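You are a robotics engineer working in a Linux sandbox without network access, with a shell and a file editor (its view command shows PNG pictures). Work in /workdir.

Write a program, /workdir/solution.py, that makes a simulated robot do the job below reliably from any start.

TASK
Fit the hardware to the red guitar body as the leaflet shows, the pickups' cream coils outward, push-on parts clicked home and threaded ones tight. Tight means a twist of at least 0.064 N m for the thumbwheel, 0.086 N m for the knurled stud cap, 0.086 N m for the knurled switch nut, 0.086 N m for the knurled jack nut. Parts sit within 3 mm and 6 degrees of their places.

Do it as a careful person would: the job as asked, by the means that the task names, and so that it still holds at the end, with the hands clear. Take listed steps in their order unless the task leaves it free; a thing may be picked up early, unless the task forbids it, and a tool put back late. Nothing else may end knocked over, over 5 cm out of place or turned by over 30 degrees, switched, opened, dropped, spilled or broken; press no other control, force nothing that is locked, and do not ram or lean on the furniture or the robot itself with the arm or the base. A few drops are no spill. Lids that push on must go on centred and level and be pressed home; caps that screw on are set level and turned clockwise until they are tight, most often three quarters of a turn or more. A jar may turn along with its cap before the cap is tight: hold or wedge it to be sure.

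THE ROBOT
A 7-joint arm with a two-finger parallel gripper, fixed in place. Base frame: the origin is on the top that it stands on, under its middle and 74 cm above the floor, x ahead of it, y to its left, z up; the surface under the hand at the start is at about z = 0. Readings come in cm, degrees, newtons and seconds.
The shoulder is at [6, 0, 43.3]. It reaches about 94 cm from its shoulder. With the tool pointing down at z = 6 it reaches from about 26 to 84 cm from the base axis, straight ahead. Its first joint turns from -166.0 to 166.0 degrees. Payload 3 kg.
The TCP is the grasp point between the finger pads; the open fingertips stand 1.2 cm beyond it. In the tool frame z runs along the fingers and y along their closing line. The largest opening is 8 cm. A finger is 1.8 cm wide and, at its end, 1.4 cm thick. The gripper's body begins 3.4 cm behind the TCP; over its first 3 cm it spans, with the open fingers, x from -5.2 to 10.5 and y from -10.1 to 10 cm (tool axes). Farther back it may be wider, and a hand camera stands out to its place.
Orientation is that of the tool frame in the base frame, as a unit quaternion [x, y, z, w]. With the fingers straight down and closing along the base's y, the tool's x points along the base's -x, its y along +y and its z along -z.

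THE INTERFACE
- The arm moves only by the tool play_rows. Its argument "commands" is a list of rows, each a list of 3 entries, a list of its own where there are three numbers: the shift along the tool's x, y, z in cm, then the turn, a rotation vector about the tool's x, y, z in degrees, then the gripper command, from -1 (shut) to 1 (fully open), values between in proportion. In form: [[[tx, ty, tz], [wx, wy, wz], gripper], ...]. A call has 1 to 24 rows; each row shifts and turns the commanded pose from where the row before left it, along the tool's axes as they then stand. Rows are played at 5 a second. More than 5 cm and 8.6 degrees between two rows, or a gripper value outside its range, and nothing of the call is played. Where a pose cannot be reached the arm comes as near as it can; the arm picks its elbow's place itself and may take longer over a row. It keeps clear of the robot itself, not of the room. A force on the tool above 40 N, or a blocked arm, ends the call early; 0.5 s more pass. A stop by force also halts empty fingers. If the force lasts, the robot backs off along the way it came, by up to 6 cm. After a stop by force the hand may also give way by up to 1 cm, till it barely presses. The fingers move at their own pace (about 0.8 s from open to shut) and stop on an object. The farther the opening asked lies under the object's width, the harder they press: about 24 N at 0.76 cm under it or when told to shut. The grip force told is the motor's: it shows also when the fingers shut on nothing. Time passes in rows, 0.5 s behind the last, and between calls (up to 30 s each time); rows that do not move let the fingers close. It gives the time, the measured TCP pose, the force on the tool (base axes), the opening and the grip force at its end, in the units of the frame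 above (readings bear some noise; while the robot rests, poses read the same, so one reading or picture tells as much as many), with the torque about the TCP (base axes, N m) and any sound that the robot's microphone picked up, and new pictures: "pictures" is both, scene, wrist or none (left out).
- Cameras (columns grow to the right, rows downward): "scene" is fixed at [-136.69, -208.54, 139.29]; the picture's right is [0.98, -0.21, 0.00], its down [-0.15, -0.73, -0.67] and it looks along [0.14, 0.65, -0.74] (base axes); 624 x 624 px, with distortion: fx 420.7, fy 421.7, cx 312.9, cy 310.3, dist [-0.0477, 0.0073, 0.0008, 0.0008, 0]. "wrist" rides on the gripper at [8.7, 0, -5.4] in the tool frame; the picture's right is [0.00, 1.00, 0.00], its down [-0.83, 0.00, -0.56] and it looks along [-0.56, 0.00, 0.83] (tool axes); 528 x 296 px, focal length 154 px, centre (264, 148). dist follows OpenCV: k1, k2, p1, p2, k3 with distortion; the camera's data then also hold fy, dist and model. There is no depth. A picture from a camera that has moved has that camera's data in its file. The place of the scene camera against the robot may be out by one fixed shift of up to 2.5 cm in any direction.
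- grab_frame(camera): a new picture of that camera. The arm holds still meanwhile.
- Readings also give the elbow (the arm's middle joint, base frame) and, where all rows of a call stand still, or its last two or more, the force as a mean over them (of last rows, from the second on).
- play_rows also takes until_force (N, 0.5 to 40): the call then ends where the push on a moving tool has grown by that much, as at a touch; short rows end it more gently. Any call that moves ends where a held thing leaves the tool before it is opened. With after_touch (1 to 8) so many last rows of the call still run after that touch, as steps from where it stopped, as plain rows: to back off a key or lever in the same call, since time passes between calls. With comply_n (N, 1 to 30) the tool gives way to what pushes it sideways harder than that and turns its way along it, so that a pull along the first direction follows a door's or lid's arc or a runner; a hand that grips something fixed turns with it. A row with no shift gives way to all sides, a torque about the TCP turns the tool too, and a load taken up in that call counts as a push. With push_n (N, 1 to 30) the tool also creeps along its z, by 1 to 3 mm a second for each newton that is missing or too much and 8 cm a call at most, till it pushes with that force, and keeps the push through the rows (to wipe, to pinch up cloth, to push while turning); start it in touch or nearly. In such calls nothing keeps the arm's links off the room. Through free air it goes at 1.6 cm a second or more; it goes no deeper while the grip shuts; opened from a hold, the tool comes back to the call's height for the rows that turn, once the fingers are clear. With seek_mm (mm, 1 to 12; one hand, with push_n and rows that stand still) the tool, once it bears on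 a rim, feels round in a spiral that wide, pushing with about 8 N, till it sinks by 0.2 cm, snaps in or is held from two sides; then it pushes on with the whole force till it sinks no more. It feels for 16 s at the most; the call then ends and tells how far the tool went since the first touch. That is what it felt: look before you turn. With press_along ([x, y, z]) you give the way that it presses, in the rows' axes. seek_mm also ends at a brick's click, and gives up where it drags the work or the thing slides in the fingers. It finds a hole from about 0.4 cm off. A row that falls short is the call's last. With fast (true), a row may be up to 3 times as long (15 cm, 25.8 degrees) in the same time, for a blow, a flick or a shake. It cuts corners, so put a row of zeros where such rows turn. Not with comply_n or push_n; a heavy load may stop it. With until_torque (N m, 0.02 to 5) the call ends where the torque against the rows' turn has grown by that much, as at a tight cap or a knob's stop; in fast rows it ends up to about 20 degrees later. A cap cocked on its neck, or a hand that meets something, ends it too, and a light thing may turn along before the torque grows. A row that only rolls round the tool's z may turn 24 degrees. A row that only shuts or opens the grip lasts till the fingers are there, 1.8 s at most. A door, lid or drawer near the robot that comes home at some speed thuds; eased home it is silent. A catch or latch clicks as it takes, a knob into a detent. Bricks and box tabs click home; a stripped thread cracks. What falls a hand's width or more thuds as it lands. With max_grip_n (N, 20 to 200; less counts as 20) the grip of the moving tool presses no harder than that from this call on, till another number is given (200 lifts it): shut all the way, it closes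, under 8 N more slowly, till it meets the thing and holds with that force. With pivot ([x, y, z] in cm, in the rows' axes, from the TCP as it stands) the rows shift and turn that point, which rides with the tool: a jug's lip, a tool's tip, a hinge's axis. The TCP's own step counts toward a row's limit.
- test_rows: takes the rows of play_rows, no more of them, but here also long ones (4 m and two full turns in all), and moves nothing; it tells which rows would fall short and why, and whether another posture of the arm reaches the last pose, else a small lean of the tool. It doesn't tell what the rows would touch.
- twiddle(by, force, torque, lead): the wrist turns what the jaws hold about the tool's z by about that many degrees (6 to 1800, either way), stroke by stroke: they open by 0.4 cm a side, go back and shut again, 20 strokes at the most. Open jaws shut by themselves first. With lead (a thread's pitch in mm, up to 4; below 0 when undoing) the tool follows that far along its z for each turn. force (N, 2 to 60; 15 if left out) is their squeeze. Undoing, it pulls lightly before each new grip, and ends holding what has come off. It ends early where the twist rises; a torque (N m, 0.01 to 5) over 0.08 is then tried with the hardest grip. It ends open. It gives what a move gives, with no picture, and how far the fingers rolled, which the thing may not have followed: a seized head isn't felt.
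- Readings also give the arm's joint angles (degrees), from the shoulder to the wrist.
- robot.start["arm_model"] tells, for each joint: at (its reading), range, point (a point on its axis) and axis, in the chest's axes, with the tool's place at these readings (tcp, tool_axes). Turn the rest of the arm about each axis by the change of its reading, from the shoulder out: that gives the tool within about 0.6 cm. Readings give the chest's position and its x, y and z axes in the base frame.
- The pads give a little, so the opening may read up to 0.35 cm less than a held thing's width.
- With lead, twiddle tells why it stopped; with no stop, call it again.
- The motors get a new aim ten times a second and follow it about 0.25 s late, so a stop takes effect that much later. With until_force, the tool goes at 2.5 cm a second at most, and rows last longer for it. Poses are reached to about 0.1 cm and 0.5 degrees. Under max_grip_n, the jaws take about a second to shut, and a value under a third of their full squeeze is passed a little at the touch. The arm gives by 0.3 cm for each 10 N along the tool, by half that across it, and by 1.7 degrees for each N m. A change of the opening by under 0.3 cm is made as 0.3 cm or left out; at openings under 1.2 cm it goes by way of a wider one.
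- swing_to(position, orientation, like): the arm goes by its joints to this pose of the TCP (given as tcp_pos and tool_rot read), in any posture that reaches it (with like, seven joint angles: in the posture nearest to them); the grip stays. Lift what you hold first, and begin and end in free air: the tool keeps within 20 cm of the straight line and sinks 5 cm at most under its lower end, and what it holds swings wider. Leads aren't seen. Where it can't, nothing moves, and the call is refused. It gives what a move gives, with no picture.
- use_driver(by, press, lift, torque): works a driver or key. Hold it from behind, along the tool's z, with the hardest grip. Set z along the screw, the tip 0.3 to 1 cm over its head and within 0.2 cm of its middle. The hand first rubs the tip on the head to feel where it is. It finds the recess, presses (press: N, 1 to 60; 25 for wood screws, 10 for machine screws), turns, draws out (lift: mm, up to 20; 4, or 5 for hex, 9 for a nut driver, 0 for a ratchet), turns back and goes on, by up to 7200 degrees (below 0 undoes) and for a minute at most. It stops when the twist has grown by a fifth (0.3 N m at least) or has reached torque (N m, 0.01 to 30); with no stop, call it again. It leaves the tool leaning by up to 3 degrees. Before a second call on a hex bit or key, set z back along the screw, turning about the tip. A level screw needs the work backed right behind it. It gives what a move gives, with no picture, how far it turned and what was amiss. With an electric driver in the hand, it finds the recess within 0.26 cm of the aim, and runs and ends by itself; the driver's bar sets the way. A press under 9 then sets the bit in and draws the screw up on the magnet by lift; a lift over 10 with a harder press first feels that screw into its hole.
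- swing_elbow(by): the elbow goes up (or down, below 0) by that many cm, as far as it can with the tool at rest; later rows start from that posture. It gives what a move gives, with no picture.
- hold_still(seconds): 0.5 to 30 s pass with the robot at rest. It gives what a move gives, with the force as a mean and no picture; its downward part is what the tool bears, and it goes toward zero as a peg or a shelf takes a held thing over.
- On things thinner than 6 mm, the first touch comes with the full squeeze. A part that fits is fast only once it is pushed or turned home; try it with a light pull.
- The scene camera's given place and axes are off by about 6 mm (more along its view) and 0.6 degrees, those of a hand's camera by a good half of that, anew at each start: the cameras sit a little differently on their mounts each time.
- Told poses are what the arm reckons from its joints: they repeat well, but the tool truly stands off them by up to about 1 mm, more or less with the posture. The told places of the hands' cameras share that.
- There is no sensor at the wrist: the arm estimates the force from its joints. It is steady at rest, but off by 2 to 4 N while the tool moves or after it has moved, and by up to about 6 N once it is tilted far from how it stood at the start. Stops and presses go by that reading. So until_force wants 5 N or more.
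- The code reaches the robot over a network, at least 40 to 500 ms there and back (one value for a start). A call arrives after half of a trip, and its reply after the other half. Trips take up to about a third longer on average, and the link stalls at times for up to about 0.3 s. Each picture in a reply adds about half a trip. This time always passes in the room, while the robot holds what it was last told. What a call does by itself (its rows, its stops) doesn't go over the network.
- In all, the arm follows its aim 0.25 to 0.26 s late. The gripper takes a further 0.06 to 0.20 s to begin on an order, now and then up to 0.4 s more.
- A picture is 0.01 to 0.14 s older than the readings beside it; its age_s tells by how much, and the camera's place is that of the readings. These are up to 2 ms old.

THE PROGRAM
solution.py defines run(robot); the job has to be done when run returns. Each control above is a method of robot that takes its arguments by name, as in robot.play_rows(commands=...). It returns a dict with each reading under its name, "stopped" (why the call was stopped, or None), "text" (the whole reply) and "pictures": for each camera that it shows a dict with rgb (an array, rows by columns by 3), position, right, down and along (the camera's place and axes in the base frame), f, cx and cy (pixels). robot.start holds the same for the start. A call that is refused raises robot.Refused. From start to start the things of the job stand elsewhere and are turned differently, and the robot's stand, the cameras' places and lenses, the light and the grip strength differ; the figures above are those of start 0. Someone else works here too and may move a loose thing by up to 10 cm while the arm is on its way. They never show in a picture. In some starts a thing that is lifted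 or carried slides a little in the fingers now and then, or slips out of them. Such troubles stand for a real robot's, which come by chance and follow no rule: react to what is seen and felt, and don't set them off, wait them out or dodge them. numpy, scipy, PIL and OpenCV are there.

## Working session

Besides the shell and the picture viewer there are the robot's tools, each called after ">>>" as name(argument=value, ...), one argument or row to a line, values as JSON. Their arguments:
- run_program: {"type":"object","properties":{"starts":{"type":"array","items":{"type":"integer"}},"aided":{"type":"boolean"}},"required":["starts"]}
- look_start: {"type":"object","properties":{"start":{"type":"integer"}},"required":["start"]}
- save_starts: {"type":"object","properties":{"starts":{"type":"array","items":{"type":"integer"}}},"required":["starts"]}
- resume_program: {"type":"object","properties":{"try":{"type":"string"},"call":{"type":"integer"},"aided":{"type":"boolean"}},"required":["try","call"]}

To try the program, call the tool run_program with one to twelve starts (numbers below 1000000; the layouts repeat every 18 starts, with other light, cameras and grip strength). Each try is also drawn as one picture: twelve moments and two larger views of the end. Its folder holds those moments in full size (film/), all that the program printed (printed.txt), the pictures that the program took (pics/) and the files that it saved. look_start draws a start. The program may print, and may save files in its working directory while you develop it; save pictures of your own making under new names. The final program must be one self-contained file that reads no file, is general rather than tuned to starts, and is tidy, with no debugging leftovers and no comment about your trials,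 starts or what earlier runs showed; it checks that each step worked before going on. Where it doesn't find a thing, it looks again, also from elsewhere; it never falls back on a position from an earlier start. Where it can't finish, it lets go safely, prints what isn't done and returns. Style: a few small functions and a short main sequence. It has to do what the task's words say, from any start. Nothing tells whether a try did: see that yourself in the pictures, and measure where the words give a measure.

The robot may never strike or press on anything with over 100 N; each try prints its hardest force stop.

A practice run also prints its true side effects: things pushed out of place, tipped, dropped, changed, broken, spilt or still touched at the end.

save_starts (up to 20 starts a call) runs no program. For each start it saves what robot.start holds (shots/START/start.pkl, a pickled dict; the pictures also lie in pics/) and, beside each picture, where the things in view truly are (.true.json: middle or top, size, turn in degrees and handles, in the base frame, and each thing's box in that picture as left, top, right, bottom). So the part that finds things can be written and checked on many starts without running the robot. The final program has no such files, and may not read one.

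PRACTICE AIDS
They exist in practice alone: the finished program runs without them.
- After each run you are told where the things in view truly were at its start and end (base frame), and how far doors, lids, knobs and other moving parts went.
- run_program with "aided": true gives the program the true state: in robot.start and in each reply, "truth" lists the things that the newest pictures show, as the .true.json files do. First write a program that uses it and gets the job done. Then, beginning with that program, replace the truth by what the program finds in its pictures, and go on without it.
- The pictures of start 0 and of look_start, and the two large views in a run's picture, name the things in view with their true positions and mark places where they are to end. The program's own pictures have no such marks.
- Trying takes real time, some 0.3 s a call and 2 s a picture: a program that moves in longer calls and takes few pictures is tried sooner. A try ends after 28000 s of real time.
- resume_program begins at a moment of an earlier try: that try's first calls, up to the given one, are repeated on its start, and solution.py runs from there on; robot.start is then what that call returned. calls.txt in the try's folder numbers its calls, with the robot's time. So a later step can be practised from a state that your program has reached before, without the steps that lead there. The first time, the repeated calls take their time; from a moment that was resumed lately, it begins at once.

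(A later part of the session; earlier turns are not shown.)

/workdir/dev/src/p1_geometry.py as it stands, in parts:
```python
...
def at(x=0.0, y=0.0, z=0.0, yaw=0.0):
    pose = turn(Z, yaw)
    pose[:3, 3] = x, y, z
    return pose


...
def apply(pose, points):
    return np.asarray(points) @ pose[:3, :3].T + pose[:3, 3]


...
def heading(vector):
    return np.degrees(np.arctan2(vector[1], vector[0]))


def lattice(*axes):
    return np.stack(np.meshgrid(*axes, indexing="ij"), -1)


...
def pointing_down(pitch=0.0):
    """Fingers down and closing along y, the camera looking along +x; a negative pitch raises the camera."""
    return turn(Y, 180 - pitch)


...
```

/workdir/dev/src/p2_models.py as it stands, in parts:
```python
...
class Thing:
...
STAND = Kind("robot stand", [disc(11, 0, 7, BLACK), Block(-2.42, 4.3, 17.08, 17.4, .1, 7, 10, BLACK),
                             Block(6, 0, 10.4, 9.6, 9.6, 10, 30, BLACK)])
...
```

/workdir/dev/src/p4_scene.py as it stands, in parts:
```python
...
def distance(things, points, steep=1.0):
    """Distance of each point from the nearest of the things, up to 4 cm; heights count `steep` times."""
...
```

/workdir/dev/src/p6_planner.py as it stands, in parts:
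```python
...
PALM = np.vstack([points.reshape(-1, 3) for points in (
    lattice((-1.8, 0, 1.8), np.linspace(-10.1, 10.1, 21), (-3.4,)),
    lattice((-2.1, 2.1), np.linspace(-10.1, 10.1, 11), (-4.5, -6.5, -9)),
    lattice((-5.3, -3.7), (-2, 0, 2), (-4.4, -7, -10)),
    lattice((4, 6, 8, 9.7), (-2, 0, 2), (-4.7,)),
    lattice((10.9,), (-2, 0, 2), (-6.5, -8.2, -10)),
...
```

>>> run_program(
  starts=[1,4,6,10,11,12],
  aided=true,
)

```text
start 1: the program ran to its end; ended at 2514 s after 1280 calls; force stops 0; side effects: none; picture: runs/038_start1/film.png
truly, at the start (base frame, cm): guitar body middle [30.1, 12.7, 3.2], turned -91.0 degrees; pickup middle [17.7, -16.1, 1.2], turned 57.0 degrees; pickup middle [18.8, -27.7, 1.2], turned -92.0 degrees; pickup ring middle [47.7, -20.9, 2.1], turned -21.0 degrees; pickup ring middle [53.2, -23.1, 2.1], turned -21.0 degrees; volume knob middle [35.7, -36.2, 0.7], turned 58.0 degrees; knurled switch nut middle [43.7, -15.1, 2.0], turned -111.0 degrees; parts board middle [48.0, -21.1, 1.1], turned -111.0 degrees; leaflet middle [61.2, 12.7, 13.3], turned -91.0 degrees
truly, at the end (base frame, cm): guitar body middle [30.2, 12.5, 3.2], turned -91.0 degrees; pickup middle [29.9, 3.9, 4.1], turned -92.0 degrees; pickup middle [30.2, 14.1, 4.1], turned 89.0 degrees; tailpiece middle [30.4, 23.2, 5.3], turned 179.0 degrees; saddle bridge middle [30.4, 18.5, 5.8], turned 178.0 degrees; control plate middle [19.6, 21.6, 4.3], turned -83.0 degrees; jack plate middle [37.2, 29.1, 4.3], turned -92.0 degrees; pickup ring middle [30.0, 3.9, 4.6], turned 88.0 degrees; pickup ring middle [30.2, 14.1, 4.6], turned 88.0 degrees; knurled stud cap middle [34.5, 23.0, 6.0], turned 171.0 degrees; thumbwheel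 middle [26.6, 18.6, 4.9], turned 12.0 degrees; knurled stud cap middle [26.3, 23.2, 6.0], turned 38.0 degrees; volume knob middle [19.4, 23.6, 5.3], turned -63.0 degrees; tone knob middle [19.8, 19.6, 5.3], turned 137.0 degrees; volume knob middle [20.3, 15.6, 5.3], turned -156.0 degrees; tone knob middle [18.9, 27.5, 5.3], turned -35.0 degrees
At the pickup: the arm fell short of its aim.
At the black knob: the fingers closed on 0.0 cm instead of 2.4 cm.
All the hardware is fitted.

start 4: the program ran to its end; ended at 2056 s after 1077 calls; force stops 0; side effects: none; picture: runs/038_start4/film.png
truly, at the start (base frame, cm): guitar body middle [30.1, 7.3, 3.2], turned -85.0 degrees; pickup middle [6.6, -36.0, 1.2], turned -71.0 degrees; pickup middle [31.8, -47.6, 1.2], turned -179.0 degrees; control plate middle [47.2, 40.3, 1.8], turned -103.0 degrees; switch disc middle [42.1, 45.1, 1.8], turned -103.0 degrees; jack plate middle [40.3, 37.3, 1.8], turned -103.0 degrees; pickup ring middle [38.0, -32.1, 2.1], turned 19.0 degrees; pickup ring middle [43.6, -30.1, 2.1], turned 19.0 degrees; thumbwheel middle [36.0, 43.0, 1.9], turned -103.0 degrees; knurled jack nut middle [34.8, 38.1, 2.0], turned -103.0 degrees; leaflet middle [60.6, 4.3, 13.3], turned -92.0 degrees; parts board middle [38.4, -31.9, 1.1], turned -71.0 degrees
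truly, at the end (base frame, cm): guitar body middle [29.9, 8.4, 3.2], turned -99.0 degrees; pickup middle [28.6, 0.0, 4.1], turned -99.0 degrees; pickup middle [30.1, 10.1, 4.1], turned 81.0 degrees; tailpiece middle [31.4, 18.9, 5.3], turned -9.0 degrees; saddle bridge middle [30.7, 14.4, 5.8], turned 171.0 degrees; control plate middle [20.5, 18.8, 4.3], turned 89.0 degrees; jack plate middle [38.9, 24.0, 4.3], turned -100.0 degrees; pickup ring middle [28.6, -0.1, 4.6], turned 82.0 degrees; pickup ring middle [30.1, 10.0, 4.6], turned 81.0 degrees; knurled stud cap middle [35.5, 18.3, 6.0], turned 82.0 degrees; thumbwheel middle [27.1, 14.9, 4.9], turned -38.0 degrees; knurled stud cap middle [27.4, 19.5, 6.0], turned -19.0 degrees; volume knob middle [20.5, 20.7, 5.3], turned -48.0 degrees; tone knob middle [20.5, 16.7, 5.3], turned 32.0 degrees; volume knob middle [20.4, 12.7, 5.3], turned 87.0 degrees; tone knob middle [20.6, 24.7, 5.3], turned 65.0 degrees
All the hardware is fitted.

start 6: the program ran to its end; ended at 992 s after 411 calls; force stops 0; side effects: none; picture: runs/038_start6/film.png
truly, at the start (base frame, cm): guitar body middle [32.3, -8.4, 3.2], turned -91.0 degrees; pickup middle [20.8, -36.4, 1.2], turned -92.0 degrees; pickup middle [22.3, -48.1, 1.2], turned -111.0 degrees; control plate middle [52.1, 25.6, 1.8], turned -90.0 degrees; jack plate middle [46.1, 21.1, 1.8], turned -90.0 degrees; pickup ring middle [43.4, -45.2, 2.1], turned 5.0 degrees; pickup ring middle [49.3, -44.7, 2.1], turned 5.0 degrees; knurled switch nut middle [37.2, -41.8, 2.0], turned -85.0 degrees; switch tip middle [41.2, -54.5, 0.5], turned -3.0 degrees; parts board middle [43.8, -45.2, 1.1], turned -85.0 degrees; leaflet middle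 [60.6, -8.8, 13.3], turned -90.0 degrees
truly, at the end (base frame, cm): guitar body middle [32.2, -8.3, 3.2], turned -90.0 degrees; pickup middle [20.8, -36.4, 1.2], turned -92.0 degrees; pickup middle [22.3, -48.1, 1.2], turned -111.0 degrees; tailpiece middle [32.2, 2.2, 5.3], turned -1.0 degrees; control plate middle [52.1, 25.6, 1.8], turned -90.0 degrees; pickup ring middle [43.4, -45.2, 2.1], turned 5.0 degrees; pickup ring middle [49.3, -44.7, 2.1], turned 5.0 degrees; thumbwheel middle [28.6, -2.3, 4.9], turned 120.0 degrees; knurled stud cap middle [15.3, 16.0, 0.6], turned -73.0 degrees; parts board middle [46.6, 25.6, 1.1], turned -90.0 degrees
One viewpoint is left out: the robot refused a move (it found no way there; nothing moved).
One viewpoint is left out: the arm fell short of its aim.
At the stud cap: the fingers closed on 0.0 cm instead of 1.6 cm.
At the stud cap: the arm fell short of its aim.
At the stud cap: the arm fell short of its aim.
At the stud cap: the arm fell short of its aim.
At the stud cap: the arm fell short of its aim.
At the stud cap: the arm fell short of its aim.
The hand stays where it is: the arm fell short of its aim.
Not fitted: stud cap, bridge, pickup, pickup, pickup ring, pickup ring, switch disc, switch nut, switch tip, jack plate, jack nut, control plate, cream knob, black knob, cream knob, black knob.

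start 10: the program ran to its end; ended at 2467 s after 1091 calls; force stops 0; side effects: none; picture: runs/038_start10/film.png
truly, at the start (base frame, cm): guitar body middle [31.0, 11.0, 3.2], turned -90.0 degrees; pickup middle [30.7, -17.6, 1.2], turned -171.0 degrees; pickup middle [16.3, -40.8, 1.2], turned 38.0 degrees; tailpiece middle [19.9, 40.9, 0.7], turned 124.0 degrees; saddle bridge middle [13.4, 53.3, 0.7], turned 61.0 degrees; control plate middle [41.2, 42.9, 1.8], turned -89.0 degrees; switch disc middle [35.1, 46.2, 1.8], turned -89.0 degrees; jack plate middle [35.3, 38.2, 1.8], turned -89.0 degrees; pickup ring middle [43.0, -26.7, 2.1], turned 1.0 degrees; pickup ring middle [48.9, -26.6, 2.1], turned 1.0 degrees; thumbwheel middle [29.6, 47.6, 1.9], turned -89.0 degrees; thumbwheel middle [29.7, 42.6, 1.9], turned -89.0 degrees; volume knob middle [20.5, -14.6, 0.7], turned -23.0 degrees; tone knob middle [14.2, -18.9, 0.7], turned -139.0 degrees; volume knob middle [0.8, -20.5, 0.7], turned -13.0 degrees; tone knob middle [28.0, -30.5, 0.7], turned 55.0 degrees
truly, at the end (base frame, cm): guitar body middle [31.1, 10.7, 3.2], turned -90.0 degrees; pickup middle [31.0, 2.1, 4.1], turned -91.0 degrees; pickup middle [31.2, 12.3, 4.1], turned 89.0 degrees; tailpiece middle [31.2, 21.3, 5.3], turned 180.0 degrees; saddle bridge middle [31.1, 16.7, 5.8], turned 180.0 degrees; control plate middle [20.4, 19.6, 4.3], turned -82.0 degrees; switch disc middle [41.0, -4.3, 4.3], turned 136.0 degrees; jack plate middle [37.9, 27.5, 4.3], turned -92.0 degrees; pickup ring middle [31.1, 2.1, 4.6], turned 89.0 degrees; pickup ring middle [31.1, 12.3, 4.6], turned 90.0 degrees; knurled stud cap middle [35.3, 21.3, 6.0], turned 164.0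 degrees; thumbwheel middle [27.5, 16.7, 4.9], turned -14.0 degrees; knurled stud cap middle [27.1, 21.3, 6.0], turned 177.0 degrees; volume knob middle [21.2, 13.7, 5.3], turned 96.0 degrees; tone knob middle [20.7, 17.6, 5.3], turned -64.0 degrees; volume knob middle [20.1, 21.6, 5.3], turned 120.0 degrees
At the pickup ring: the arm has no clear way.
All the hardware is fitted.

start 11: the program ran to its end; ended at 2483 s after 1253 calls; force stops 1, the hardest at 40 N; side effects: none; picture: runs/038_start11/film.png
truly, at the start (base frame, cm): guitar body middle [33.2, 15.8, 3.2], turned -91.0 degrees; pickup middle [24.2, -23.5, 1.2], turned -140.0 degrees; pickup middle [38.5, -32.4, 1.2], turned 46.0 degrees; tailpiece middle [12.5, 56.4, 0.7], turned -179.0 degrees; saddle bridge middle [22.3, 62.3, 0.7], turned -164.0 degrees; control plate middle [44.7, 53.8, 1.8], turned -102.0 degrees; jack plate middle [37.9, 50.6, 1.8], turned -102.0 degrees; pickup ring middle [45.3, -16.7, 2.1], turned -4.0 degrees; pickup ring middle [51.2, -17.2, 2.1], turned -4.0 degrees; volume knob middle [19.6, -9.8, 0.7], turned -27.0 degrees; tone knob middle [7.0, -32.2, 0.7], turned -61.0 degrees; volume knob middle [28.8, -35.8, 0.7], turned -165.0 degrees; tone knob middle [5.2, -19.7, 0.7], turned -42.0 degrees; knurled switch nut middle [39.8, -12.3, 2.0], turned -94.0 degrees; switch tip middle [12.2, -20.9, 0.5], turned 108.0 degrees; parts board middle [45.7, -16.7, 1.1], turned -94.0 degrees
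truly, at the end (base frame, cm): guitar body middle [33.1, 15.7, 3.2], turned -91.0 degrees; pickup middle [33.0, 7.2, 4.1], turned -92.0 degrees; pickup middle [33.0, 17.4, 4.1], turned 90.0 degrees; tailpiece middle [33.2, 26.4, 5.3], turned 179.0 degrees; saddle bridge middle [33.2, 21.7, 5.8], turned 179.0 degrees; control plate middle [22.4, 24.6, 4.3], turned 97.0 degrees; switch disc middle [42.9, 0.6, 4.3], turned 152.0 degrees; jack plate middle [39.9, 32.4, 4.3], turned -91.0 degrees; pickup ring middle [32.9, 7.1, 4.6], turned 88.0 degrees; pickup ring middle [33.1, 17.3, 4.6], turned 90.0 degrees; thumbwheel middle [29.5, 21.8, 4.9], turned -29.0 degrees; knurled stud cap middle [37.3, 26.2, 6.0], turned 168.0 degrees; knurled stud cap middle [29.1, 26.4, 6.0], turned 162.0 degrees; volume knob middle [23.2, 18.7, 5.3], turned 109.0 degrees; tone knob middle [21.7, 30.6, 5.3], turned -62.0 degrees; volume knob middle [22.2, 26.6, 5.3], turned 89.0 degrees
At the pickup: the pickup slipped out of the fingers.
At the black knob: the arm was stopped (the force on the tool passed its limit at 40 N (the readings are from after the stop); the commanded pose is now the measured one).
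All the hardware is fitted.

start 12: the program ran to its end; ended at 2339 s after 1286 calls; force stops 0; side effects: none; picture: runs/038_start12/film.png
truly, at the start (base frame, cm): guitar body middle [32.4, 12.6, 3.2], turned -94.0 degrees; pickup middle [24.9, -24.5, 1.2], turned -88.0 degrees; pickup middle [20.2, -38.3, 1.2], turned 177.0 degrees; tailpiece middle [6.8, 32.7, 0.7], turned 46.0 degrees; saddle bridge middle [21.9, 53.1, 0.7], turned 13.0 degrees; control plate middle [43.4, 50.1, 1.8], turned -79.0 degrees; switch disc middle [36.8, 52.3, 1.8], turned -79.0 degrees; jack plate middle [38.4, 44.5, 1.8], turned -79.0 degrees; pickup ring middle [43.4, -23.4, 2.1], turned -12.0 degrees; pickup ring middle [49.1, -24.7, 2.1], turned -12.0 degrees; thumbwheel middle [31.1, 52.7, 1.9], turned -79.0 degrees; knurled stud cap middle [15.1, 45.2, 0.6], turned -165.0 degrees; thumbwheel middle [32.1, 47.8, 1.9], turned -79.0 degrees; knurled stud cap middle [13.6, 38.1, 0.6], turned -133.0 degrees; knurled switch nut middle [38.5, -18.3, 2.0], turned -102.0 degrees; knurled jack nut middle [33.1, 42.9, 2.0], turned -79.0 degrees
truly, at the end (base frame, cm): guitar body middle [32.2, 12.3, 3.2], turned -94.0 degrees; pickup middle [31.6, 3.7, 4.1], turned -93.0 degrees; pickup middle [32.3, 13.9, 4.1], turned 86.0 degrees; tailpiece middle [33.0, 22.9, 5.3], turned -4.0 degrees; saddle bridge middle [32.6, 18.3, 5.8], turned -4.0 degrees; control plate middle [22.1, 21.8, 4.3], turned 94.0 degrees; jack plate middle [39.9, 28.6, 4.3], turned -94.0 degrees; pickup ring middle [31.6, 3.7, 4.6], turned 86.0 degrees; pickup ring middle [32.3, 13.9, 4.6], turned 86.0 degrees; knurled stud cap middle [37.0, 22.6, 6.0], turned 147.0 degrees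; thumbwheel middle [28.9, 18.5, 4.9], turned -27.0 degrees; knurled stud cap middle [28.8, 23.2, 6.0], turned 99.0 degrees; volume knob middle [22.5, 15.8, 5.3], turned 65.0 degrees; tone knob middle [21.6, 27.8, 5.3], turned 28.0 degrees; volume knob middle [21.9, 23.8, 5.3], turned 157.0 degrees; tone knob middle [22.2, 19.8, 5.3], turned -92.0 degrees
At the switch tip: the switch tip does not click home.
All the hardware is fitted.
```

```bash
cd /workdir/runs; grep -n -A200 "step 4 " 038_start6/dbg.txt | grep -v "pic " | cut -c1-230 | head -90
```

```text
365:==== step 4 stud cap call 327 real 962
366-  . 328 t855.4 play_rows 3 {'max_grip_n': 200} [36.5   2.2  13.88] F [-0.1, 0.3, 1.0] w 5.47 g 0.0 q [-38  13  26 164 -62   6 -84]  
367-  . 329 t857.8 swing_to   [35.41 12.23  9.87] F [0.5, -1.3, 1.3] w 5.47 g 0.0 q [  8  23  14 149 -32  35 -42]  
368-  . 330 t860.2 swing_to   [22.23 24.34  9.97] F [0.0, 0.9, 2.1] w 5.47 g 0.0 q [ 54  32   2 135  -3  64   0]  
369-  . 331 t861.5 play_rows 2  [19.55 20.13  9.95] F [-0.6, 1.6, 2.4] w 5.47 g 0.1 q [ 53  29   2 144  -4  58   1]  
370-  . 332 t862.9 play_rows 2  [19.46 20.15  5.55] F [-1.5, -0.6, 3.1] w 5.47 g 0.2 q [ 54  37   2 140  -4  53   1]  
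372-again stud cap 1 0.79 support 0.34 moved [-0.2  -0.12  0.  ] | off [0.1  0.08] foot 0.00 yaw -0.0 tilt 0
373-  . 335 t866.8 play_rows 3 {'max_grip_n': 200} [19.46 20.15  5.58] F [-1.2, 0.1, 3.1] w 7.97 g 0.0 q [ 54  37   2 140  -4  54   1]  
374-  . 336 t868.5 play_rows 4  [20.28 24.14  9.15] F [-0.3, -1.0, 1.0] w 7.97 g 0.0 q [ 53  21   4 156  -4  26   3]  
376-  . 339 t872.3 play_rows 2  [20.26 24.09 16.45] F [-1.9, 1.8, 0.6] w 7.97 g 0.1 q [ 51   5   7 160   0  39   0]  
377-  . 340 t874.8 swing_to   [19.73 19.42 12.06] F [0.2, -0.2, 1.0] w 7.97 g 0.1 q [  5  17  41 163 -40  34  -8]  
378-  . REFUSED swing_to {'position': [20.69802390301681, 24.80291533634348, 16.200000000000028], 'like': [-39.50702256410609, 30.306654326553744, 75.87553659448692, 166.50180077802307, -80.51360699195499, 29.746073249506992, -18.
379-  . REFUSED swing_to {'position': [19.16377681495024, 21.37900988872934, 12.780545516023363], 'like': [-16.853511282053045, 24.053327163276872, 58.83776829724346, 165.00090038901152, -60.706803495977496, 32.0730366247535, -13.
380-  . 341 t877.1 swing_to   [19.22 20.06 12.1 ] F [1.6, -1.9, 1.2] w 7.97 g 0.1 q [ -4  20  49 164 -49  32 -11]  
381-  . REFUSED swing_to {'position': [19.16377681495024, 21.37900988872934, 12.780545516023363], 'like': [-16.853511282053045, 24.053327163276872, 58.83776829724346, 165.00090038901152, -60.706803495977496, 32.0730366247535, -13.
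382-  . 342 t878.8 swing_to   [19.04 20.6  12.3 ] F [1.2, -2.1, 0.6] w 7.97 g 0.0 q [ -9  21  53 164 -54  31 -12]  
383-  . REFUSED swing_to {'position': [19.16377681495024, 21.37900988872934, 12.780545516023363], 'like': [-16.853511282053045, 24.053327163276872, 58.83776829724346, 165.00090038901152, -60.706803495977496, 32.0730366247535, -13.
384-  . 343 t880.4 swing_to   [19.12 20.99 12.52] F [0.6, -2.5, -0.8] w 7.97 g 0.0 q [-11  22  55 165 -56  31 -13]  
385-  . REFUSED swing_to {'position': [19.16377681495024, 21.37900988872934, 12.780545516023363], 'like': [-16.853511282053045, 24.053327163276872, 58.83776829724346, 165.00090038901152, -60.706803495977496, 32.0730366247535, -13.
386-  . 344 t882.2 play_rows 2  [21.77 25.28 12.49] F [-0.8, -0.6, 0.2] w 7.97 g 0.1 q [ -7  27  53 156 -53  36 -15]  
387-  . 345 t884.2 swing_to   [21.38 25.4   9.58] F [1.6, 0.8, -0.4] w 7.97 g 0.0 q [ 17  25  27 157 -90  18 -24]  
388-  . 346 t886.2 swing_to   [18.16 20.52 10.02] F [-0.5, 1.8, -0.7] w 7.97 g 0.0 q [  41   23    0  156 -129    0  -31]  
390-  . 349 t890.6 swing_to   [20.73 24.83 13.07] F [-0.9, -0.3, -0.6] w 7.97 g 0.2 q [  73   23  -23  145 -141  -15  -81]  
391-  . 350 t892.1 play_rows 3  [15.55 16.17 12.92] F [-0.1, -0.5, -0.4] w 7.97 g 0.1 q [  50   14   -5  163 -145   -1  -85]  
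393-  . 353 t895.7 play_rows 2  [18.11 20.5  12.92] F [0.2, -0.7, -1.5] w 7.97 g 0.1 q [  66   18  -18  155 -139   -8  -86]  
394-  . 354 t898.4 swing_to   [23.51 27.94 11.72] F [-1.4, 0.3, 1.1] w 7.97 g 0.0 q [ 57  18  -9 157 -72   3 -58]  
395-  . 355 t901.1 swing_to   [27.48 23.21 10.58] F [0.1, 0.2, 0.6] w 7.97 g 0.1 q [ 51  18  -4 159  -8  13 -26]  
396-  . 356 t903.8 swing_to   [22.24 19.58  9.97] F [0.2, -0.3, -0.1] w 7.97 g 0.1 q [ 46  17   2 162  61  24   0]  
397-  . 357 t904.9 play_rows 1  [22.28 19.58  9.08] F [-0.5, 1.3, 1.3] w 7.97 g 0.0 q [ 45  20   2 161  62  24  -1]  
399-again stud cap 4 1.0 support 0.38 moved [-0.27 -0.15  0.  ] | off [0.03 0.05] foot 0.00 yaw -0.0 tilt 0
400-aslant 1.03 support 0.41 [15.36 16.1  -0.02] [-0.03 -0.05  1.  ] | off [0.04 0.06] foot -0.02 yaw -0.0 tilt 0
401-plan stud cap 0 12.2 False [16.67 15.57  1.57] [-0.39 -0.68 -0.62] 5.49
402-  . 360 t913.2 play_rows 3 {'max_grip_n': 200} [22.28 19.57  9.07] F [-0.4, 1.4, 1.3] w 5.47 g 0.0 q [ 45  20   2 161  62  23  -2]  
403-  . 361 t916.1 play_rows 10  [18.62 18.88  4.55] F [-1.4, 0.3, 1.8] w 5.47 g 0.1 q [ 65  39  -6 142   3  51  -4]  
405-again stud cap 1 0.79 support 0.39 moved [ 0.04 -0.03  0.  ] | off [0.07 0.02] foot 0.00 yaw -0.0 tilt 0
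406-  . 364 t920.0 play_rows 3 {'max_grip_n': 200} [18.62 18.89  4.57] F [-1.7, 0.2, 1.8] w 7.97 g 0.0 q [ 65  38  -6 142   3  50  -4]  
407-  . 365 t921.7 play_rows 4  [19.99 24.08  9.08] F [-1.6, 0.5, 0.3] w 7.97 g 0.1 q [ 66  21  -4 157   5  26  -4]  
409-  . 368 t926.2 play_rows 4  [19.9  24.05 23.48] F [-2.0, 0.3, 0.7] w 7.97 g 0.0 q [ 65  -9  -6 161   0  53   0]  
410-  . 369 t929.0 swing_to   [18.09 15.62 13.57] F [-0.1, -0.5, 2.2] w 7.97 g 0.1 q [  8  18  44 161 -34  52 -13]  
411-  . 370 t931.8 swing_to   [22.87 29.05 23.21] F [-1.0, -1.6, 0.6] w 7.97 g 0.0 q [-50  46  96 161 -68  50 -26]  
412-  . 371 t933.8 play_rows 2  [20.31 24.68 23.24] F [1.5, 0.9, 1.4] w 7.97 g 0.1 q [-74  32 118 173 -53  35 -37]  
413-  . 372 t935.4 play_rows 2  [20.39 24.67 17.07] F [-1.1, -1.3, 1.3] w 7.97 g 0.1 q [-45   4  94 173 -32   8 -50]  out of reach, approached as far as the arm can: row 2 (row 2: joint 4 at its end (1 is at the shoulder); short b
414-  . 373 t938.2 swing_to   [17.32 28.36 16.27] F [0.3, -1.4, -1.3] w 7.97 g 0.1 q [ -1  13  48 165 -78   4 -43]  
415-  . 374 t940.6 swing_to   [17.85 20.39  9.98] F [-0.5, 0.5, 0.3] w 7.97 g 0.1 q [  38   23    3  157 -127    1  -34]  
417-  . 377 t944.9 swing_to   [20.3  24.68 12.97] F [0.4, -1.7, -0.8] w 7.97 g 0.1 q [  72   23  -22  146 -142  -14  -80]  
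418-  . 378 t946.5 play_rows 3  [15.39 16.12 13.08] F [0.4, 0.6, -0.3] w 7.97 g 0.1 q [  50   14   -5  163 -145   -2  -85]  
420-  . 381 t950.0 play_rows 2  [17.88 20.41 13.06] F [-0.9, -1.8, 0.3] w 7.97 g 0.0 q [  66   18  -18  155 -140   -9  -86]  
421-  . 382 t952.7 swing_to   [23.63 27.98 11.76] F [-1.5, 0.3, 0.4] w 7.97 g 0.0 q [ 59  18 -11 157 -73   3 -57]  
422-  . 383 t955.5 swing_to   [27.45 22.84 10.62] F [-0.3, -1.1, 1.3] w 7.97 g 0.1 q [ 57  18  -9 159  -5  15 -29]  
423-  . 384 t958.2 swing_to   [21.98 19.43 10.  ] F [-1.0, 0.8, 0.8] w 7.97 g 0.2 q [ 55  17  -5 162  63  26  -1]  
424-  . 385 t959.4 play_rows 1  [21.89 19.5   9.01] F [-0.8, -0.2, 2.0] w 7.97 g 0.0 q [ 54  20  -4 160  66  25  -4]  
426-again stud cap 4 1.05 support 0.43 moved [ 0.02 -0.01  0.  ] | off [0.05 0.04] foot 0.00 yaw -0.0 tilt 0
427-aslant 1.08 support 0.46 [15.31 16.07 -0.09] [ 0.03 -0.04  1.  ] | off [0.02 0.04] foot -0.09 yaw -0.0 tilt 0
428-plan stud cap True 12.2 False [16.67 15.57  1.57] [-0.39 -0.68 -0.62] 5.49
429-  . 388 t963.6 play_rows 3 {'max_grip_n': 200} [21.89 19.48  9.01] F [-0.9, -0.2, 1.8] w 5.47 g 0.0 q [ 54  20  -4 160  66  25  -4]  
430-  . 389 t966.6 play_rows 10  [18.64 19.02  4.56] F [-1.3, 0.6, 2.9] w 5.47 g 0.0 q [ 72  39 -10 142   9  51  -8]  
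431-  . 390 t967.7 play_rows 1  [18.65 18.82  4.6 ] F [-1.5, 0.4, 3.1] w 5.47 g 0.1 q [ 72  39 -10 142   9  51  -8]  
432-  . 391 t968.8 play_rows 1  [18.53 18.88  4.58] F [-1.4, 0.2, 2.8] w 5.47 g 0.1 q [ 72  39 -10 142   9  51  -8]  
433-  . 392 t969.9 play_rows 1  [18.61 18.98  4.58] F [-2.0, 1.1, 2.7] w 5.47 g 0.1 q [ 72  39 -10 142   9  51  -8]  
434-  . 393 t972.0 play_rows 13 {'until_force': 8} [17.9  17.7   3.46] F [-1.9, -0.2, 2.4] w 5.47 g 0.1 q [ 71  41 -10 143   9  48  -9]  out of reach, approached as far as the arm can: row 6 (row 6: the arm would meet the robot's 
435-  . 394 t974.2 play_rows 3 {'max_grip_n': 200} [17.9  17.71  3.47] F [-2.0, -0.2, 2.3] w 0.0 g 29.8 q [ 71  41 -10 143   9  48  -9]  
436-  . 395 t976.4 play_rows 3 {'max_grip_n': 200} [17.9  17.7   3.46] F [-2.0, -0.2, 2.3] w 5.54 g 0.1 q [ 71  41 -10 143   9  48  -9]  
437-TROUBLE the fingers closed on 0.0 cm instead of 1.6 cm
438:==== step 4 stud cap call 395 real 1061
439-  . 396 t977.5 play_rows 4  [17.9  17.7   3.46] F [-2.0, -0.2, 2.3] w 5.54 g 0.1 q [ 71  41 -10 143   9  48  -9]  out of reach, approached as far as the arm can: row 1 (row 1: the arm would meet the robot's body; short by 0.7 
440-TROUBLE the arm fell short of its aim
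441:==== step 4 stud cap call 396 real 1062
442-  . 397 t978.6 play_rows 4  [17.9  17.7   3.46] F [-1.9, -0.2, 2.2] w 5.54 g 0.1 q [ 71  41 -10 143   9  48  -9]  out of reach, approached as far as the arm can: row 1 (row 1: the arm would meet the robot's body; short by 0.7 
443-TROUBLE the arm fell short of its aim
444:==== step 4 stud cap call 397 real 1063
445-  . 398 t979.7 play_rows 4  [17.9  17.7   3.46] F [-1.9, 0.0, 2.5] w 5.54 g 0.1 q [ 71  41 -10 143   9  48  -9]  out of reach, approached as far as the arm can: row 1 (row 1: the arm would meet the robot's body; short by 0.7 c
446-TROUBLE the arm fell short of its aim
447:==== step 4 stud cap call 398 real 1063
448-  . 399 t980.8 play_rows 4  [17.9  17.7   3.46] F [-1.9, -0.1, 2.3] w 5.54 g 0.0 q [ 71  41 -10 143   9  48  -9]  out of reach, approached as far as the arm can: row 1 (row 1: the arm would meet the robot's body; short by 0.7 
449-TROUBLE the arm fell short of its aim
450:==== step 4 stud cap call 399 real 1064
451-  . 400 t982.0 play_rows 4  [17.9  17.7   3.46] F [-1.8, -0.2, 2.4] w 5.54 g 0.0 q [ 71  41 -10 143   9  48  -9]  out of reach, approached as far as the arm can: row 1 (row 1: the arm would meet the robot's body; short by 0.7 
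452-TROUBLE the arm fell short of its aim
453-  . 401 t983.1 play_rows 4  [17.9  17.7   3.46] F [-1.9, -0.1, 2.3] w 5.54 g 0.1 q [ 71  41 -10 143   9  48  -9]  out of reach, approached as far as the arm can: row 1 (row 1: the arm would meet the robot's body; short by 0.7 
454-  . 402 t987.2 play_rows 16 {'until_force': 6} [17.87 17.71  1.45] F [-1.7, 0.6, 4.6] w 5.54 g 0.1 q [ 71  45  -9 141  10  47  -9] stopped in row 16: the force on the tool changed by as much as was asked; the commanded pose no
455-  . 403 t989.0 play_rows 3 {'max_grip_n': 200} [17.86 17.7   1.45] F [-1.8, -0.1, 4.3] w 6.53 g 0.1 q [ 71  45  -9 141  10  47  -9]  
456-  . 404 t990.3 play_rows 6  [17.82 17.69  3.12] F [-1.7, 0.5, 0.6] w 6.53 g 0.0 q [ 71  41  -9 143   9  48  -8]  out of reach, approached as far as the arm can: row 2 (row 2: the arm would meet the robot's body; short by 1.0 c
458-end
459-real 1071 cpu 41
```

```bash
cd /workdir/dev; grep "393 t972" ../runs/038_start6/dbg.txt; cat > t.py <<'EOF'
from S import *
z=np.array([-.39,-.68,-.62]);h=heading(z[:2])
T=at(17.9,17.7,3.46,h)@pointing_down(-52)@np.eye(4)
if T[:3,2]@z<.9: T=at(17.9,17.7,3.46,h+180)@pointing_down(-52)
print(T)
st=Thing(STAND,at())
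dense=np.vstack([lattice(np.linspace(-1.8,1.8,9),np.linspace(-10.1,10.1,101),(-3.4,)).reshape(-1,3),lattice((-2.1,2.1),np.linspace(-10.1,10.1,101),np.arange(-4.5,-9.1,-.25)).reshape(-1,3)])
for k in (0,.4,.8,1.5,2.2,3):
  for P in (PALM,dense):
    d=distance([st],apply(T@at(z=k),P));print(k,round(d.min(),2),P[d.argmin()],apply(T@at(z=k),P)[d.argmin()],end=' | ')
  print()
EOF
python t.py; cd ../runs;  for s in 1 10 11 12; do grep -B14 "TROUBLE" 038_start$s/dbg.txt | grep -v "pic " | cut -c1-250 | sed "s/^/$s /"; done
```

```text
  . 393 t972.0 play_rows 13 {'until_force': 8} [17.9  17.7   3.46] F [-1.9, -0.2, 2.4] w 5.47 g 0.1 q [ 71  41 -10 143   9  48  -9]  out of reach, approached as far as the arm can: row 6 (row 6: the arm would meet the robot's body; short by 0.4 cm and 0.0 degrees)
[[-0.31 -0.87 -0.39 17.9 ]
 [-0.53  0.5  -0.68 17.7 ]
 [ 0.79  0.   -0.62  3.46]
 [ 0.    0.    0.    1.  ]]
0 0.03 [ 1.8   5.05 -3.4 ] [14.3  21.58  6.97] | 0 0.03 [ 1.8   4.65 -3.4 ] [14.65 21.37  6.97] | 
0.4 0.27 [ 1.8   5.05 -3.4 ] [14.14 21.3   6.73] | 0.4 0.12 [ 2.1   4.85 -4.5 ] [14.66 21.79  7.64] | 
0.8 0.42 [ 2.1   6.06 -4.5 ] [13.45 22.12  7.39] | 0.8 -0.16 [ 2.1   4.85 -4.5 ] [14.5  21.52  7.39] | 
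1.5 0.04 [ 2.1   6.06 -4.5 ] [13.18 21.64  6.96] | 1.5 -0.24 [ 2.1   4.85 -5.  ] [14.42 21.38  7.27] | 
2.2 0.47 [ 2.1   4.04 -4.5 ] [14.65 20.16  6.53] | 2.2 -0.22 [ 2.1   4.85 -5.75] [14.44 21.42  7.3 ] | 
3 0.29 [ 2.1   6.06 -6.5 ] [13.37 21.99  7.27] | 3 -0.24 [ 2.1   4.85 -6.5 ] [14.42 21.38  7.27] | 
1   . 457 t1019.2 play_rows 2  [ 17.55 -16.18   5.73] F [-2.5, -0.9, 1.4] w 4.88 g 0.1 q [ -70   30    0  161  -88    9 -128]  
1 again pickup 1 1.44 support 0.66 moved [-0.03  0.02  0.  ] | off [-0.12 -0.02] foot 0.00 yaw 0.8 tilt 0
1 plan pickup True 10.5 True [ 17.62 -16.15   2.79] [-0.22  0.14 -0.97] 4.9
1   . 460 t1022.0 play_rows 1  [ 17.68 -16.12   5.74] F [-2.8, -1.1, 1.4] w 4.88 g 0.2 q [ -70   30    0  161  -88    9 -128]  
1   . 461 t1023.0 play_rows 1  [ 17.56 -16.12   5.84] F [-2.1, -1.0, 1.5] w 4.88 g 0.0 q [ -70   30    0  161  -88    9 -128]  
1   . 462 t1023.8 play_rows 1  [ 17.68 -16.22   5.82] F [-2.2, -1.0, 1.9] w 4.88 g 0.1 q [ -70   29    0  161  -85    9 -130]  
1   . 463 t1024.8 play_rows 1  [ 17.63 -16.1    5.74] F [-2.3, -1.2, 1.8] w 4.88 g 0.1 q [ -70   30    0  161  -88    9 -128]  
1   . 464 t1027.1 play_rows 8 {'until_force': 8} [ 17.61 -16.15   2.75] F [-1.6, -0.7, 1.4] w 4.88 g 0.1 q [ -69   38    0  155  -99    9 -117]  
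1   . 465 t1028.6 play_rows 3 {'max_grip_n': 200} [ 17.61 -16.15   2.77] F [-1.9, -0.3, 2.1] w 3.8 g 29.5 q [ -69   38    0  155  -99    8 -117]  
1 held 1 [-0.05 -0.02  0.  ] [-0. -0. -0.] support 0.66 | off [-0.15  0.06] foot -0.00 yaw -0.3 tilt 0
1   . 468 t1031.8 play_rows 5  [ 17.57 -16.21   5.78] F [-2.6, 0.0, -0.5] w 3.8 g 29.9 q [ -69   30    0  161  -87    8 -129]  
1   . 469 t1033.5 play_rows 2  [ 17.56 -16.16  11.77] F [-2.3, -0.1, 0.0] w 3.8 g 30.0 q [ -85   11   17  173  -56   14 -158]  out of reach, approached as far as the arm can: row 2 (row 2: joint 4 at its end (1 is at the shoulder); short by 2.0 cm and 
1 TROUBLE the arm fell short of its aim
1 --
1 again black knob 1 1.32 support 0.5 moved [0.15 0.11 0.  ] | off [0.05 0.01] foot 0.00 yaw -0.0 tilt 0
1 plan black knob 0 5.3 True [ 27.85 -43.19   1.9 ] [ 0. -0. -1.] 3.5
1   . 1036 t2132.1 play_rows 2  [ 27.82 -43.25   4.82] F [-2.2, -0.7, 1.7] w 3.5 g 0.0 q [-63  39   0 132   0   8 -48]  
1 again black knob 1 1.29 support 0.45 moved [-0.01 -0.02  0.  ] | off [ 0.04 -0.01] foot 0.00 yaw -0.0 tilt 0
1 plan black knob True 5.3 True [ 27.85 -43.19   1.9 ] [ 0. -0. -1.] 3.5
1   . 1039 t2134.6 play_rows 1  [ 27.89 -43.19   4.94] F [-2.3, -1.0, 1.2] w 3.5 g 0.1 q [-63  39   0 133   0   7 -48]  
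1   . 1040 t2135.5 play_rows 1  [ 27.9  -43.17   4.93] F [-2.2, -0.9, 1.4] w 3.5 g 0.0 q [-63  39   0 133   0   7 -48]  
1   . 1041 t2136.3 play_rows 1  [ 27.77 -43.14   4.91] F [-2.2, -1.1, 1.7] w 3.5 g 0.1 q [-63  39   0 133   0   7 -48]  
1   . 1042 t2137.2 play_rows 1  [ 27.87 -43.22   4.85] F [-2.4, -2.2, 2.4] w 3.5 g 0.0 q [-62  39   0 133   0   7 -47]  
1   . 1043 t2139.5 play_rows 8 {'until_force': 8} [ 27.85 -43.24   1.86] F [-2.4, -2.1, 2.1] w 3.5 g 0.0 q [-63  44   0 130   0   4 -48]  
1   . 1044 t2141.2 play_rows 3 {'max_grip_n': 200} [ 27.86 -43.23   1.87] F [-2.4, -2.2, 2.1] w 0.0 g 23.5 q [-63  44   0 130   0   4 -48]  
1   . 1045 t2142.9 play_rows 3 {'max_grip_n': 200} [ 27.86 -43.23   1.87] F [-2.4, -2.1, 2.1] w 3.5 g 0.1 q [-63  44   0 130   0   4 -48]  
1 TROUBLE the fingers closed on 0.0 cm instead of 2.4 cm
10   . 592 t1353.2 play_rows 3 {'max_grip_n': 200} [35.21  2.01  8.76] F [0.4, 1.4, -0.5] w 7.18 g 0.0 q [ -24   26    9  154 -100    4   -5]  
10   . 593 t1354.4 play_rows 1  [35.21  2.    9.73] F [-0.7, 2.4, -1.8] w 7.18 g 0.1 q [-24  24   9 156 -94   3 -10]  
10   . 594 t1356.8 swing_to   [44.5   3.18 10.4 ] F [-0.9, 1.4, -2.3] w 7.18 g 0.1 q [-19  25  12 153 -40   0 -13]  
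10   . 595 t1359.1 swing_to   [49.02  0.2  10.68] F [-0.9, 0.4, 0.4] w 7.18 g 0.2 q [-14  27  13 150   9  -4 -11]  
10   . 596 t1361.5 swing_to   [45.54 -2.08 10.12] F [2.0, 0.0, 0.2] w 7.18 g 0.0 q [ -9  28  17 147  71  -8 -20]  
10   . 597 t1363.8 swing_to   [36.22  2.5   9.69] F [0.4, -1.3, 0.3] w 7.18 g 0.1 q [ -3  29  20 145 122 -12 -18]  
10   . 598 t1365.1 play_rows 2  [31.23  2.11  9.78] F [1.7, 2.5, 0.4] w 7.18 g 0.1 q [ 16  24   3 154 127  -1 -17]  
10   . 599 t1366.4 play_rows 1  [31.21  1.96  9.06] F [1.0, 0.9, 1.2] w 7.18 g 0.0 q [ 18  26   1 153 128   0 -18]  
10   . 600 t1371.4 play_rows 23 {'until_force': 6} [31.2   2.22  6.29] F [0.2, 1.2, 0.8] w 7.18 g 0.1 q [ 22  32  -2 149 134   2 -24] stopped in row 20: the force on the tool changed by as much as was asked; the commanded pose now lies on the r 
10 click touch [-0.02  0.14  0.19]
10   . 601 t1374.1 play_rows 9 {'push_n': np.float64(20.0)} [31.2   2.23  6.15] F [0.9, 2.3, 19.5] w 7.18 g 0.1 q [ 23  32  -3 149 135   3 -25]  heard: snap
10 click 20.0 1 [-0.02  0.15  0.05]
10   . 602 t1375.6 play_rows 3  [31.25  2.07  8.51] F [2.4, 0.5, -0.9] w 7.18 g 0.1 q [ 17  27   2 152 131  -1 -21]  
10   . 603 t1377.8 play_rows 3 {'max_grip_n': 200} [31.24  2.06  8.47] F [1.9, 1.0, -0.7] w 2.04 g 0.1 q [ 17  27   1 152 131  -1 -21]  
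10 TROUBLE the arm has no clear way
11 again pickup 1 1.5 support 0.62 moved [ 0.02 -0.1   0.  ] | off [-0.1  -0.02] foot 0.00 yaw 0.3 tilt 0
11 plan pickup 0 5.1 True [ 38.4  -32.42   2.6 ] [ 0.  0. -1.] 8.0
11   . 426 t993.0 play_rows 2  [ 38.43 -32.45   5.56] F [0.5, -0.6, 1.2] w 8.0 g 0.0 q [-45  36   0 138  -3   5 -88]  
11 again pickup 1 1.52 support 0.63 moved [0.01 0.01 0.  ] | off [-0.09 -0.01] foot 0.00 yaw 0.0 tilt 0
11 plan pickup True 5.1 True [ 38.4  -32.42   2.6 ] [ 0.  0. -1.] 8.0
11   . 429 t995.9 play_rows 1  [ 38.42 -32.43   5.57] F [0.6, -0.4, 0.7] w 8.0 g 0.0 q [-45  36   0 138  -3   5 -88]  
11   . 430 t998.2 play_rows 8 {'until_force': 8} [ 38.39 -32.38   2.69] F [1.4, 0.4, 1.0] w 8.0 g 0.1 q [-46  41   0 136  -3   1 -88]  
11   . 431 t999.7 play_rows 3 {'max_grip_n': 200} [ 38.4  -32.34   2.68] F [1.7, -0.5, 0.9] w 6.9 g 41.1 q [-46  41   0 135  -3   2 -89]  
11 held 1 [0.02 0.01 0.  ] [0.   0.   0.25] support 0.48 | off [-0.14 -0.1 ] foot 0.00 yaw 0.2 tilt 0
11   . 434 t1003.0 play_rows 5  [ 38.41 -32.51   5.55] F [1.0, -0.4, -1.4] w 6.9 g 40.8 q [-46  36   0 138  -3   5 -88]  
11   . 435 t1004.2 play_rows 2  [ 38.42 -32.46  11.23] F [1.7, -0.5, -1.7] w 6.94 g 0.1 q [-46  26   1 142  -3  11 -88]  
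11   . 436 t1005.0 swing_to   [ 38.42 -32.47  11.23] F [1.7, -0.4, -1.7] w 0.0 g 29.4 q [-47  26   1 142  -3  11 -88] the held thing left the tool; the commanded pose is now the measured one 
11 TROUBLE the pickup slipped out of the fingers
11 --
11 again black knob 1 0.94 support 0.57 moved [-0.05 -0.03  0.  ] | off [-0.13 -0.02] foot 0.00 yaw -0.0 tilt 0
11 plan black knob True 8.3 True [19.53 -9.79  1.84] [-0.26  0.   -0.97] 3.5
11   . 1106 t2256.8 play_rows 1  [19.5  -9.77  4.77] F [4.1, 1.3, 1.4] w 3.51 g 0.1 q [ -41   34   -5  159 -112    8 -114]  
11   . 1107 t2257.7 play_rows 1  [19.52 -9.78  4.88] F [3.6, 1.7, 1.7] w 3.51 g 0.0 q [ -41   33   -6  159 -111    8 -114]  
11   . 1108 t2260.0 play_rows 8 {'until_force': 8} [19.51 -9.86  1.81] F [1.5, 2.1, 1.9] w 3.51 g 0.0 q [ -46   41   -1  154 -120   11 -106]  
11   . 1109 t2261.8 play_rows 3 {'max_grip_n': 200} [19.51 -9.86  1.82] F [1.4, 2.1, 1.8] w 2.3 g 41.3 q [ -46   41   -1  154 -120   11 -106]  
11 held 1 [-0.16  0.    0.  ] [-0.  0. -0.] support 0.47 | off [-0.23  0.04] foot -0.00 yaw -0.0 tilt 0
11   . 1112 t2265.1 play_rows 5  [19.59 -9.72  4.83] F [2.5, 1.0, -0.3] w 2.3 g 41.1 q [ -41   33   -6  159 -112    8 -113]  
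11   . 1113 t2267.2 play_rows 2  [19.66 -9.77 10.37] F [1.9, 0.7, -2.1] w 2.3 g 40.4 q [   1   31  -39  158 -130  -13  -85]  
11   . 1114 t2268.3 play_rows 2  [ 23.58 -12.63  10.26] F [1.5, 1.3, 0.3] w 2.3 g 40.9 q [   6   37  -43  149 -130  -21  -82]  
11   . REFUSED swing_to {'position': [30.087470475296715, 6.571395188466158, 6.811277715428275], 'like': [1.6803805818217654, 29.81400778565038, -4.773758702832971, 157.04428944197008, -91.83883965735116, -0.8574949034384041, -111.25], 'orientation': [0
11   . 1115 t2270.0 swing_to   [28.55 -2.77  7.19] F [1.9, -0.5, -0.9] w 2.3 g 41.4 q [   4   33  -24  153 -110  -11  -97]  
11   . 1116 t2271.4 swing_to   [29.65  3.1   6.48] F [1.0, 1.2, 0.1] w 2.3 g 40.8 q [   3   31  -12  155  -99   -5 -105] the force on the tool passed its limit at 40 N (the readings are from after the stop); the commanded pose is n stops so far: 1, the 
11 TROUBLE the arm was stopped (the force on the tool passed its limit at 40 N (the readings are from after the stop); the commanded pose is now the measured one)
12   . 726 t1427.8 play_rows 1  [41.84 -3.98  8.77] F [0.6, 0.3, -1.4] w 0.85 g 28.6 q [ -16   29    3  138   26   44 -168]  
12   . 727 t1428.6 play_rows 1  [41.85 -4.14  8.76] F [-1.6, -0.3, 0.0] w 0.85 g 29.1 q [ -16   29    3  138   26   44 -168]  
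12   . 728 t1431.3 play_rows 13 {'until_force': 6} [41.85 -4.07  7.71] F [1.1, 0.6, 1.6] w 0.85 g 29.3 q [ -16   31    3  137   26   43 -168] stopped in row 11: the force on the tool changed by as much as was asked; the commanded pose now lies on the r 
12 touch switch tip True False [ 0.   -0.04  0.25]
12   . 729 t1433.7 play_rows 9 {'push_n': 14} [41.88 -4.07  7.5 ] F [-0.1, 6.4, 13.2] w 0.85 g 29.0 q [ -17   32    3  137   26   43 -168]  
12 pressed 0 [ 0.03 -0.04  0.04]
12   . 730 t1435.5 play_rows 3 {'max_grip_n': 200} [41.88 -4.07  7.51] F [0.8, 2.8, -1.1] w 2.14 g 0.1 q [ -17   32    3  137   26   43 -168]  
12   . 731 t1436.4 play_rows 2  [41.79 -4.08  8.27] F [0.9, 0.5, -1.4] w 2.14 g 0.0 q [ -17   30    3  138   26   43 -168]  
12   . 732 t1438.3 play_rows 3 {'max_grip_n': 200} [41.88 -4.14  8.42] F [0.1, 1.0, 1.8] w 0.0 g 19.5 q [ -17   30    3  138   26   42 -168]  
12   . 733 t1439.1 play_rows 1  [41.74 -4.07  9.97] F [-0.5, 1.9, -3.6] w 0.0 g 19.8 q [ -17   27    3  140   25   44 -167]  
12   . 734 t1442.9 swing_to   [41.14 -3.24 11.4 ] F [1.3, 0.4, -1.8] w 0.0 g 20.0 q [ 17  20 -10 156  52   5 -40]  
12   . 735 t1448.3 play_rows 23 {'until_force': 6} [41.15 -3.22  7.96] F [1.6, 2.5, -0.7] w 0.0 g 19.8 q [  5  28   2 152  58  -1 -48]  
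12 click touch [-0.    0.01 -0.42]
12   . 736 t1449.6 play_rows 4  [41.19 -3.29 11.41] F [2.0, 3.8, -1.6] w 0.0 g 19.1 q [ 15  20  -9 156  51   4 -40]  
12 TROUBLE the switch tip does not click home
```

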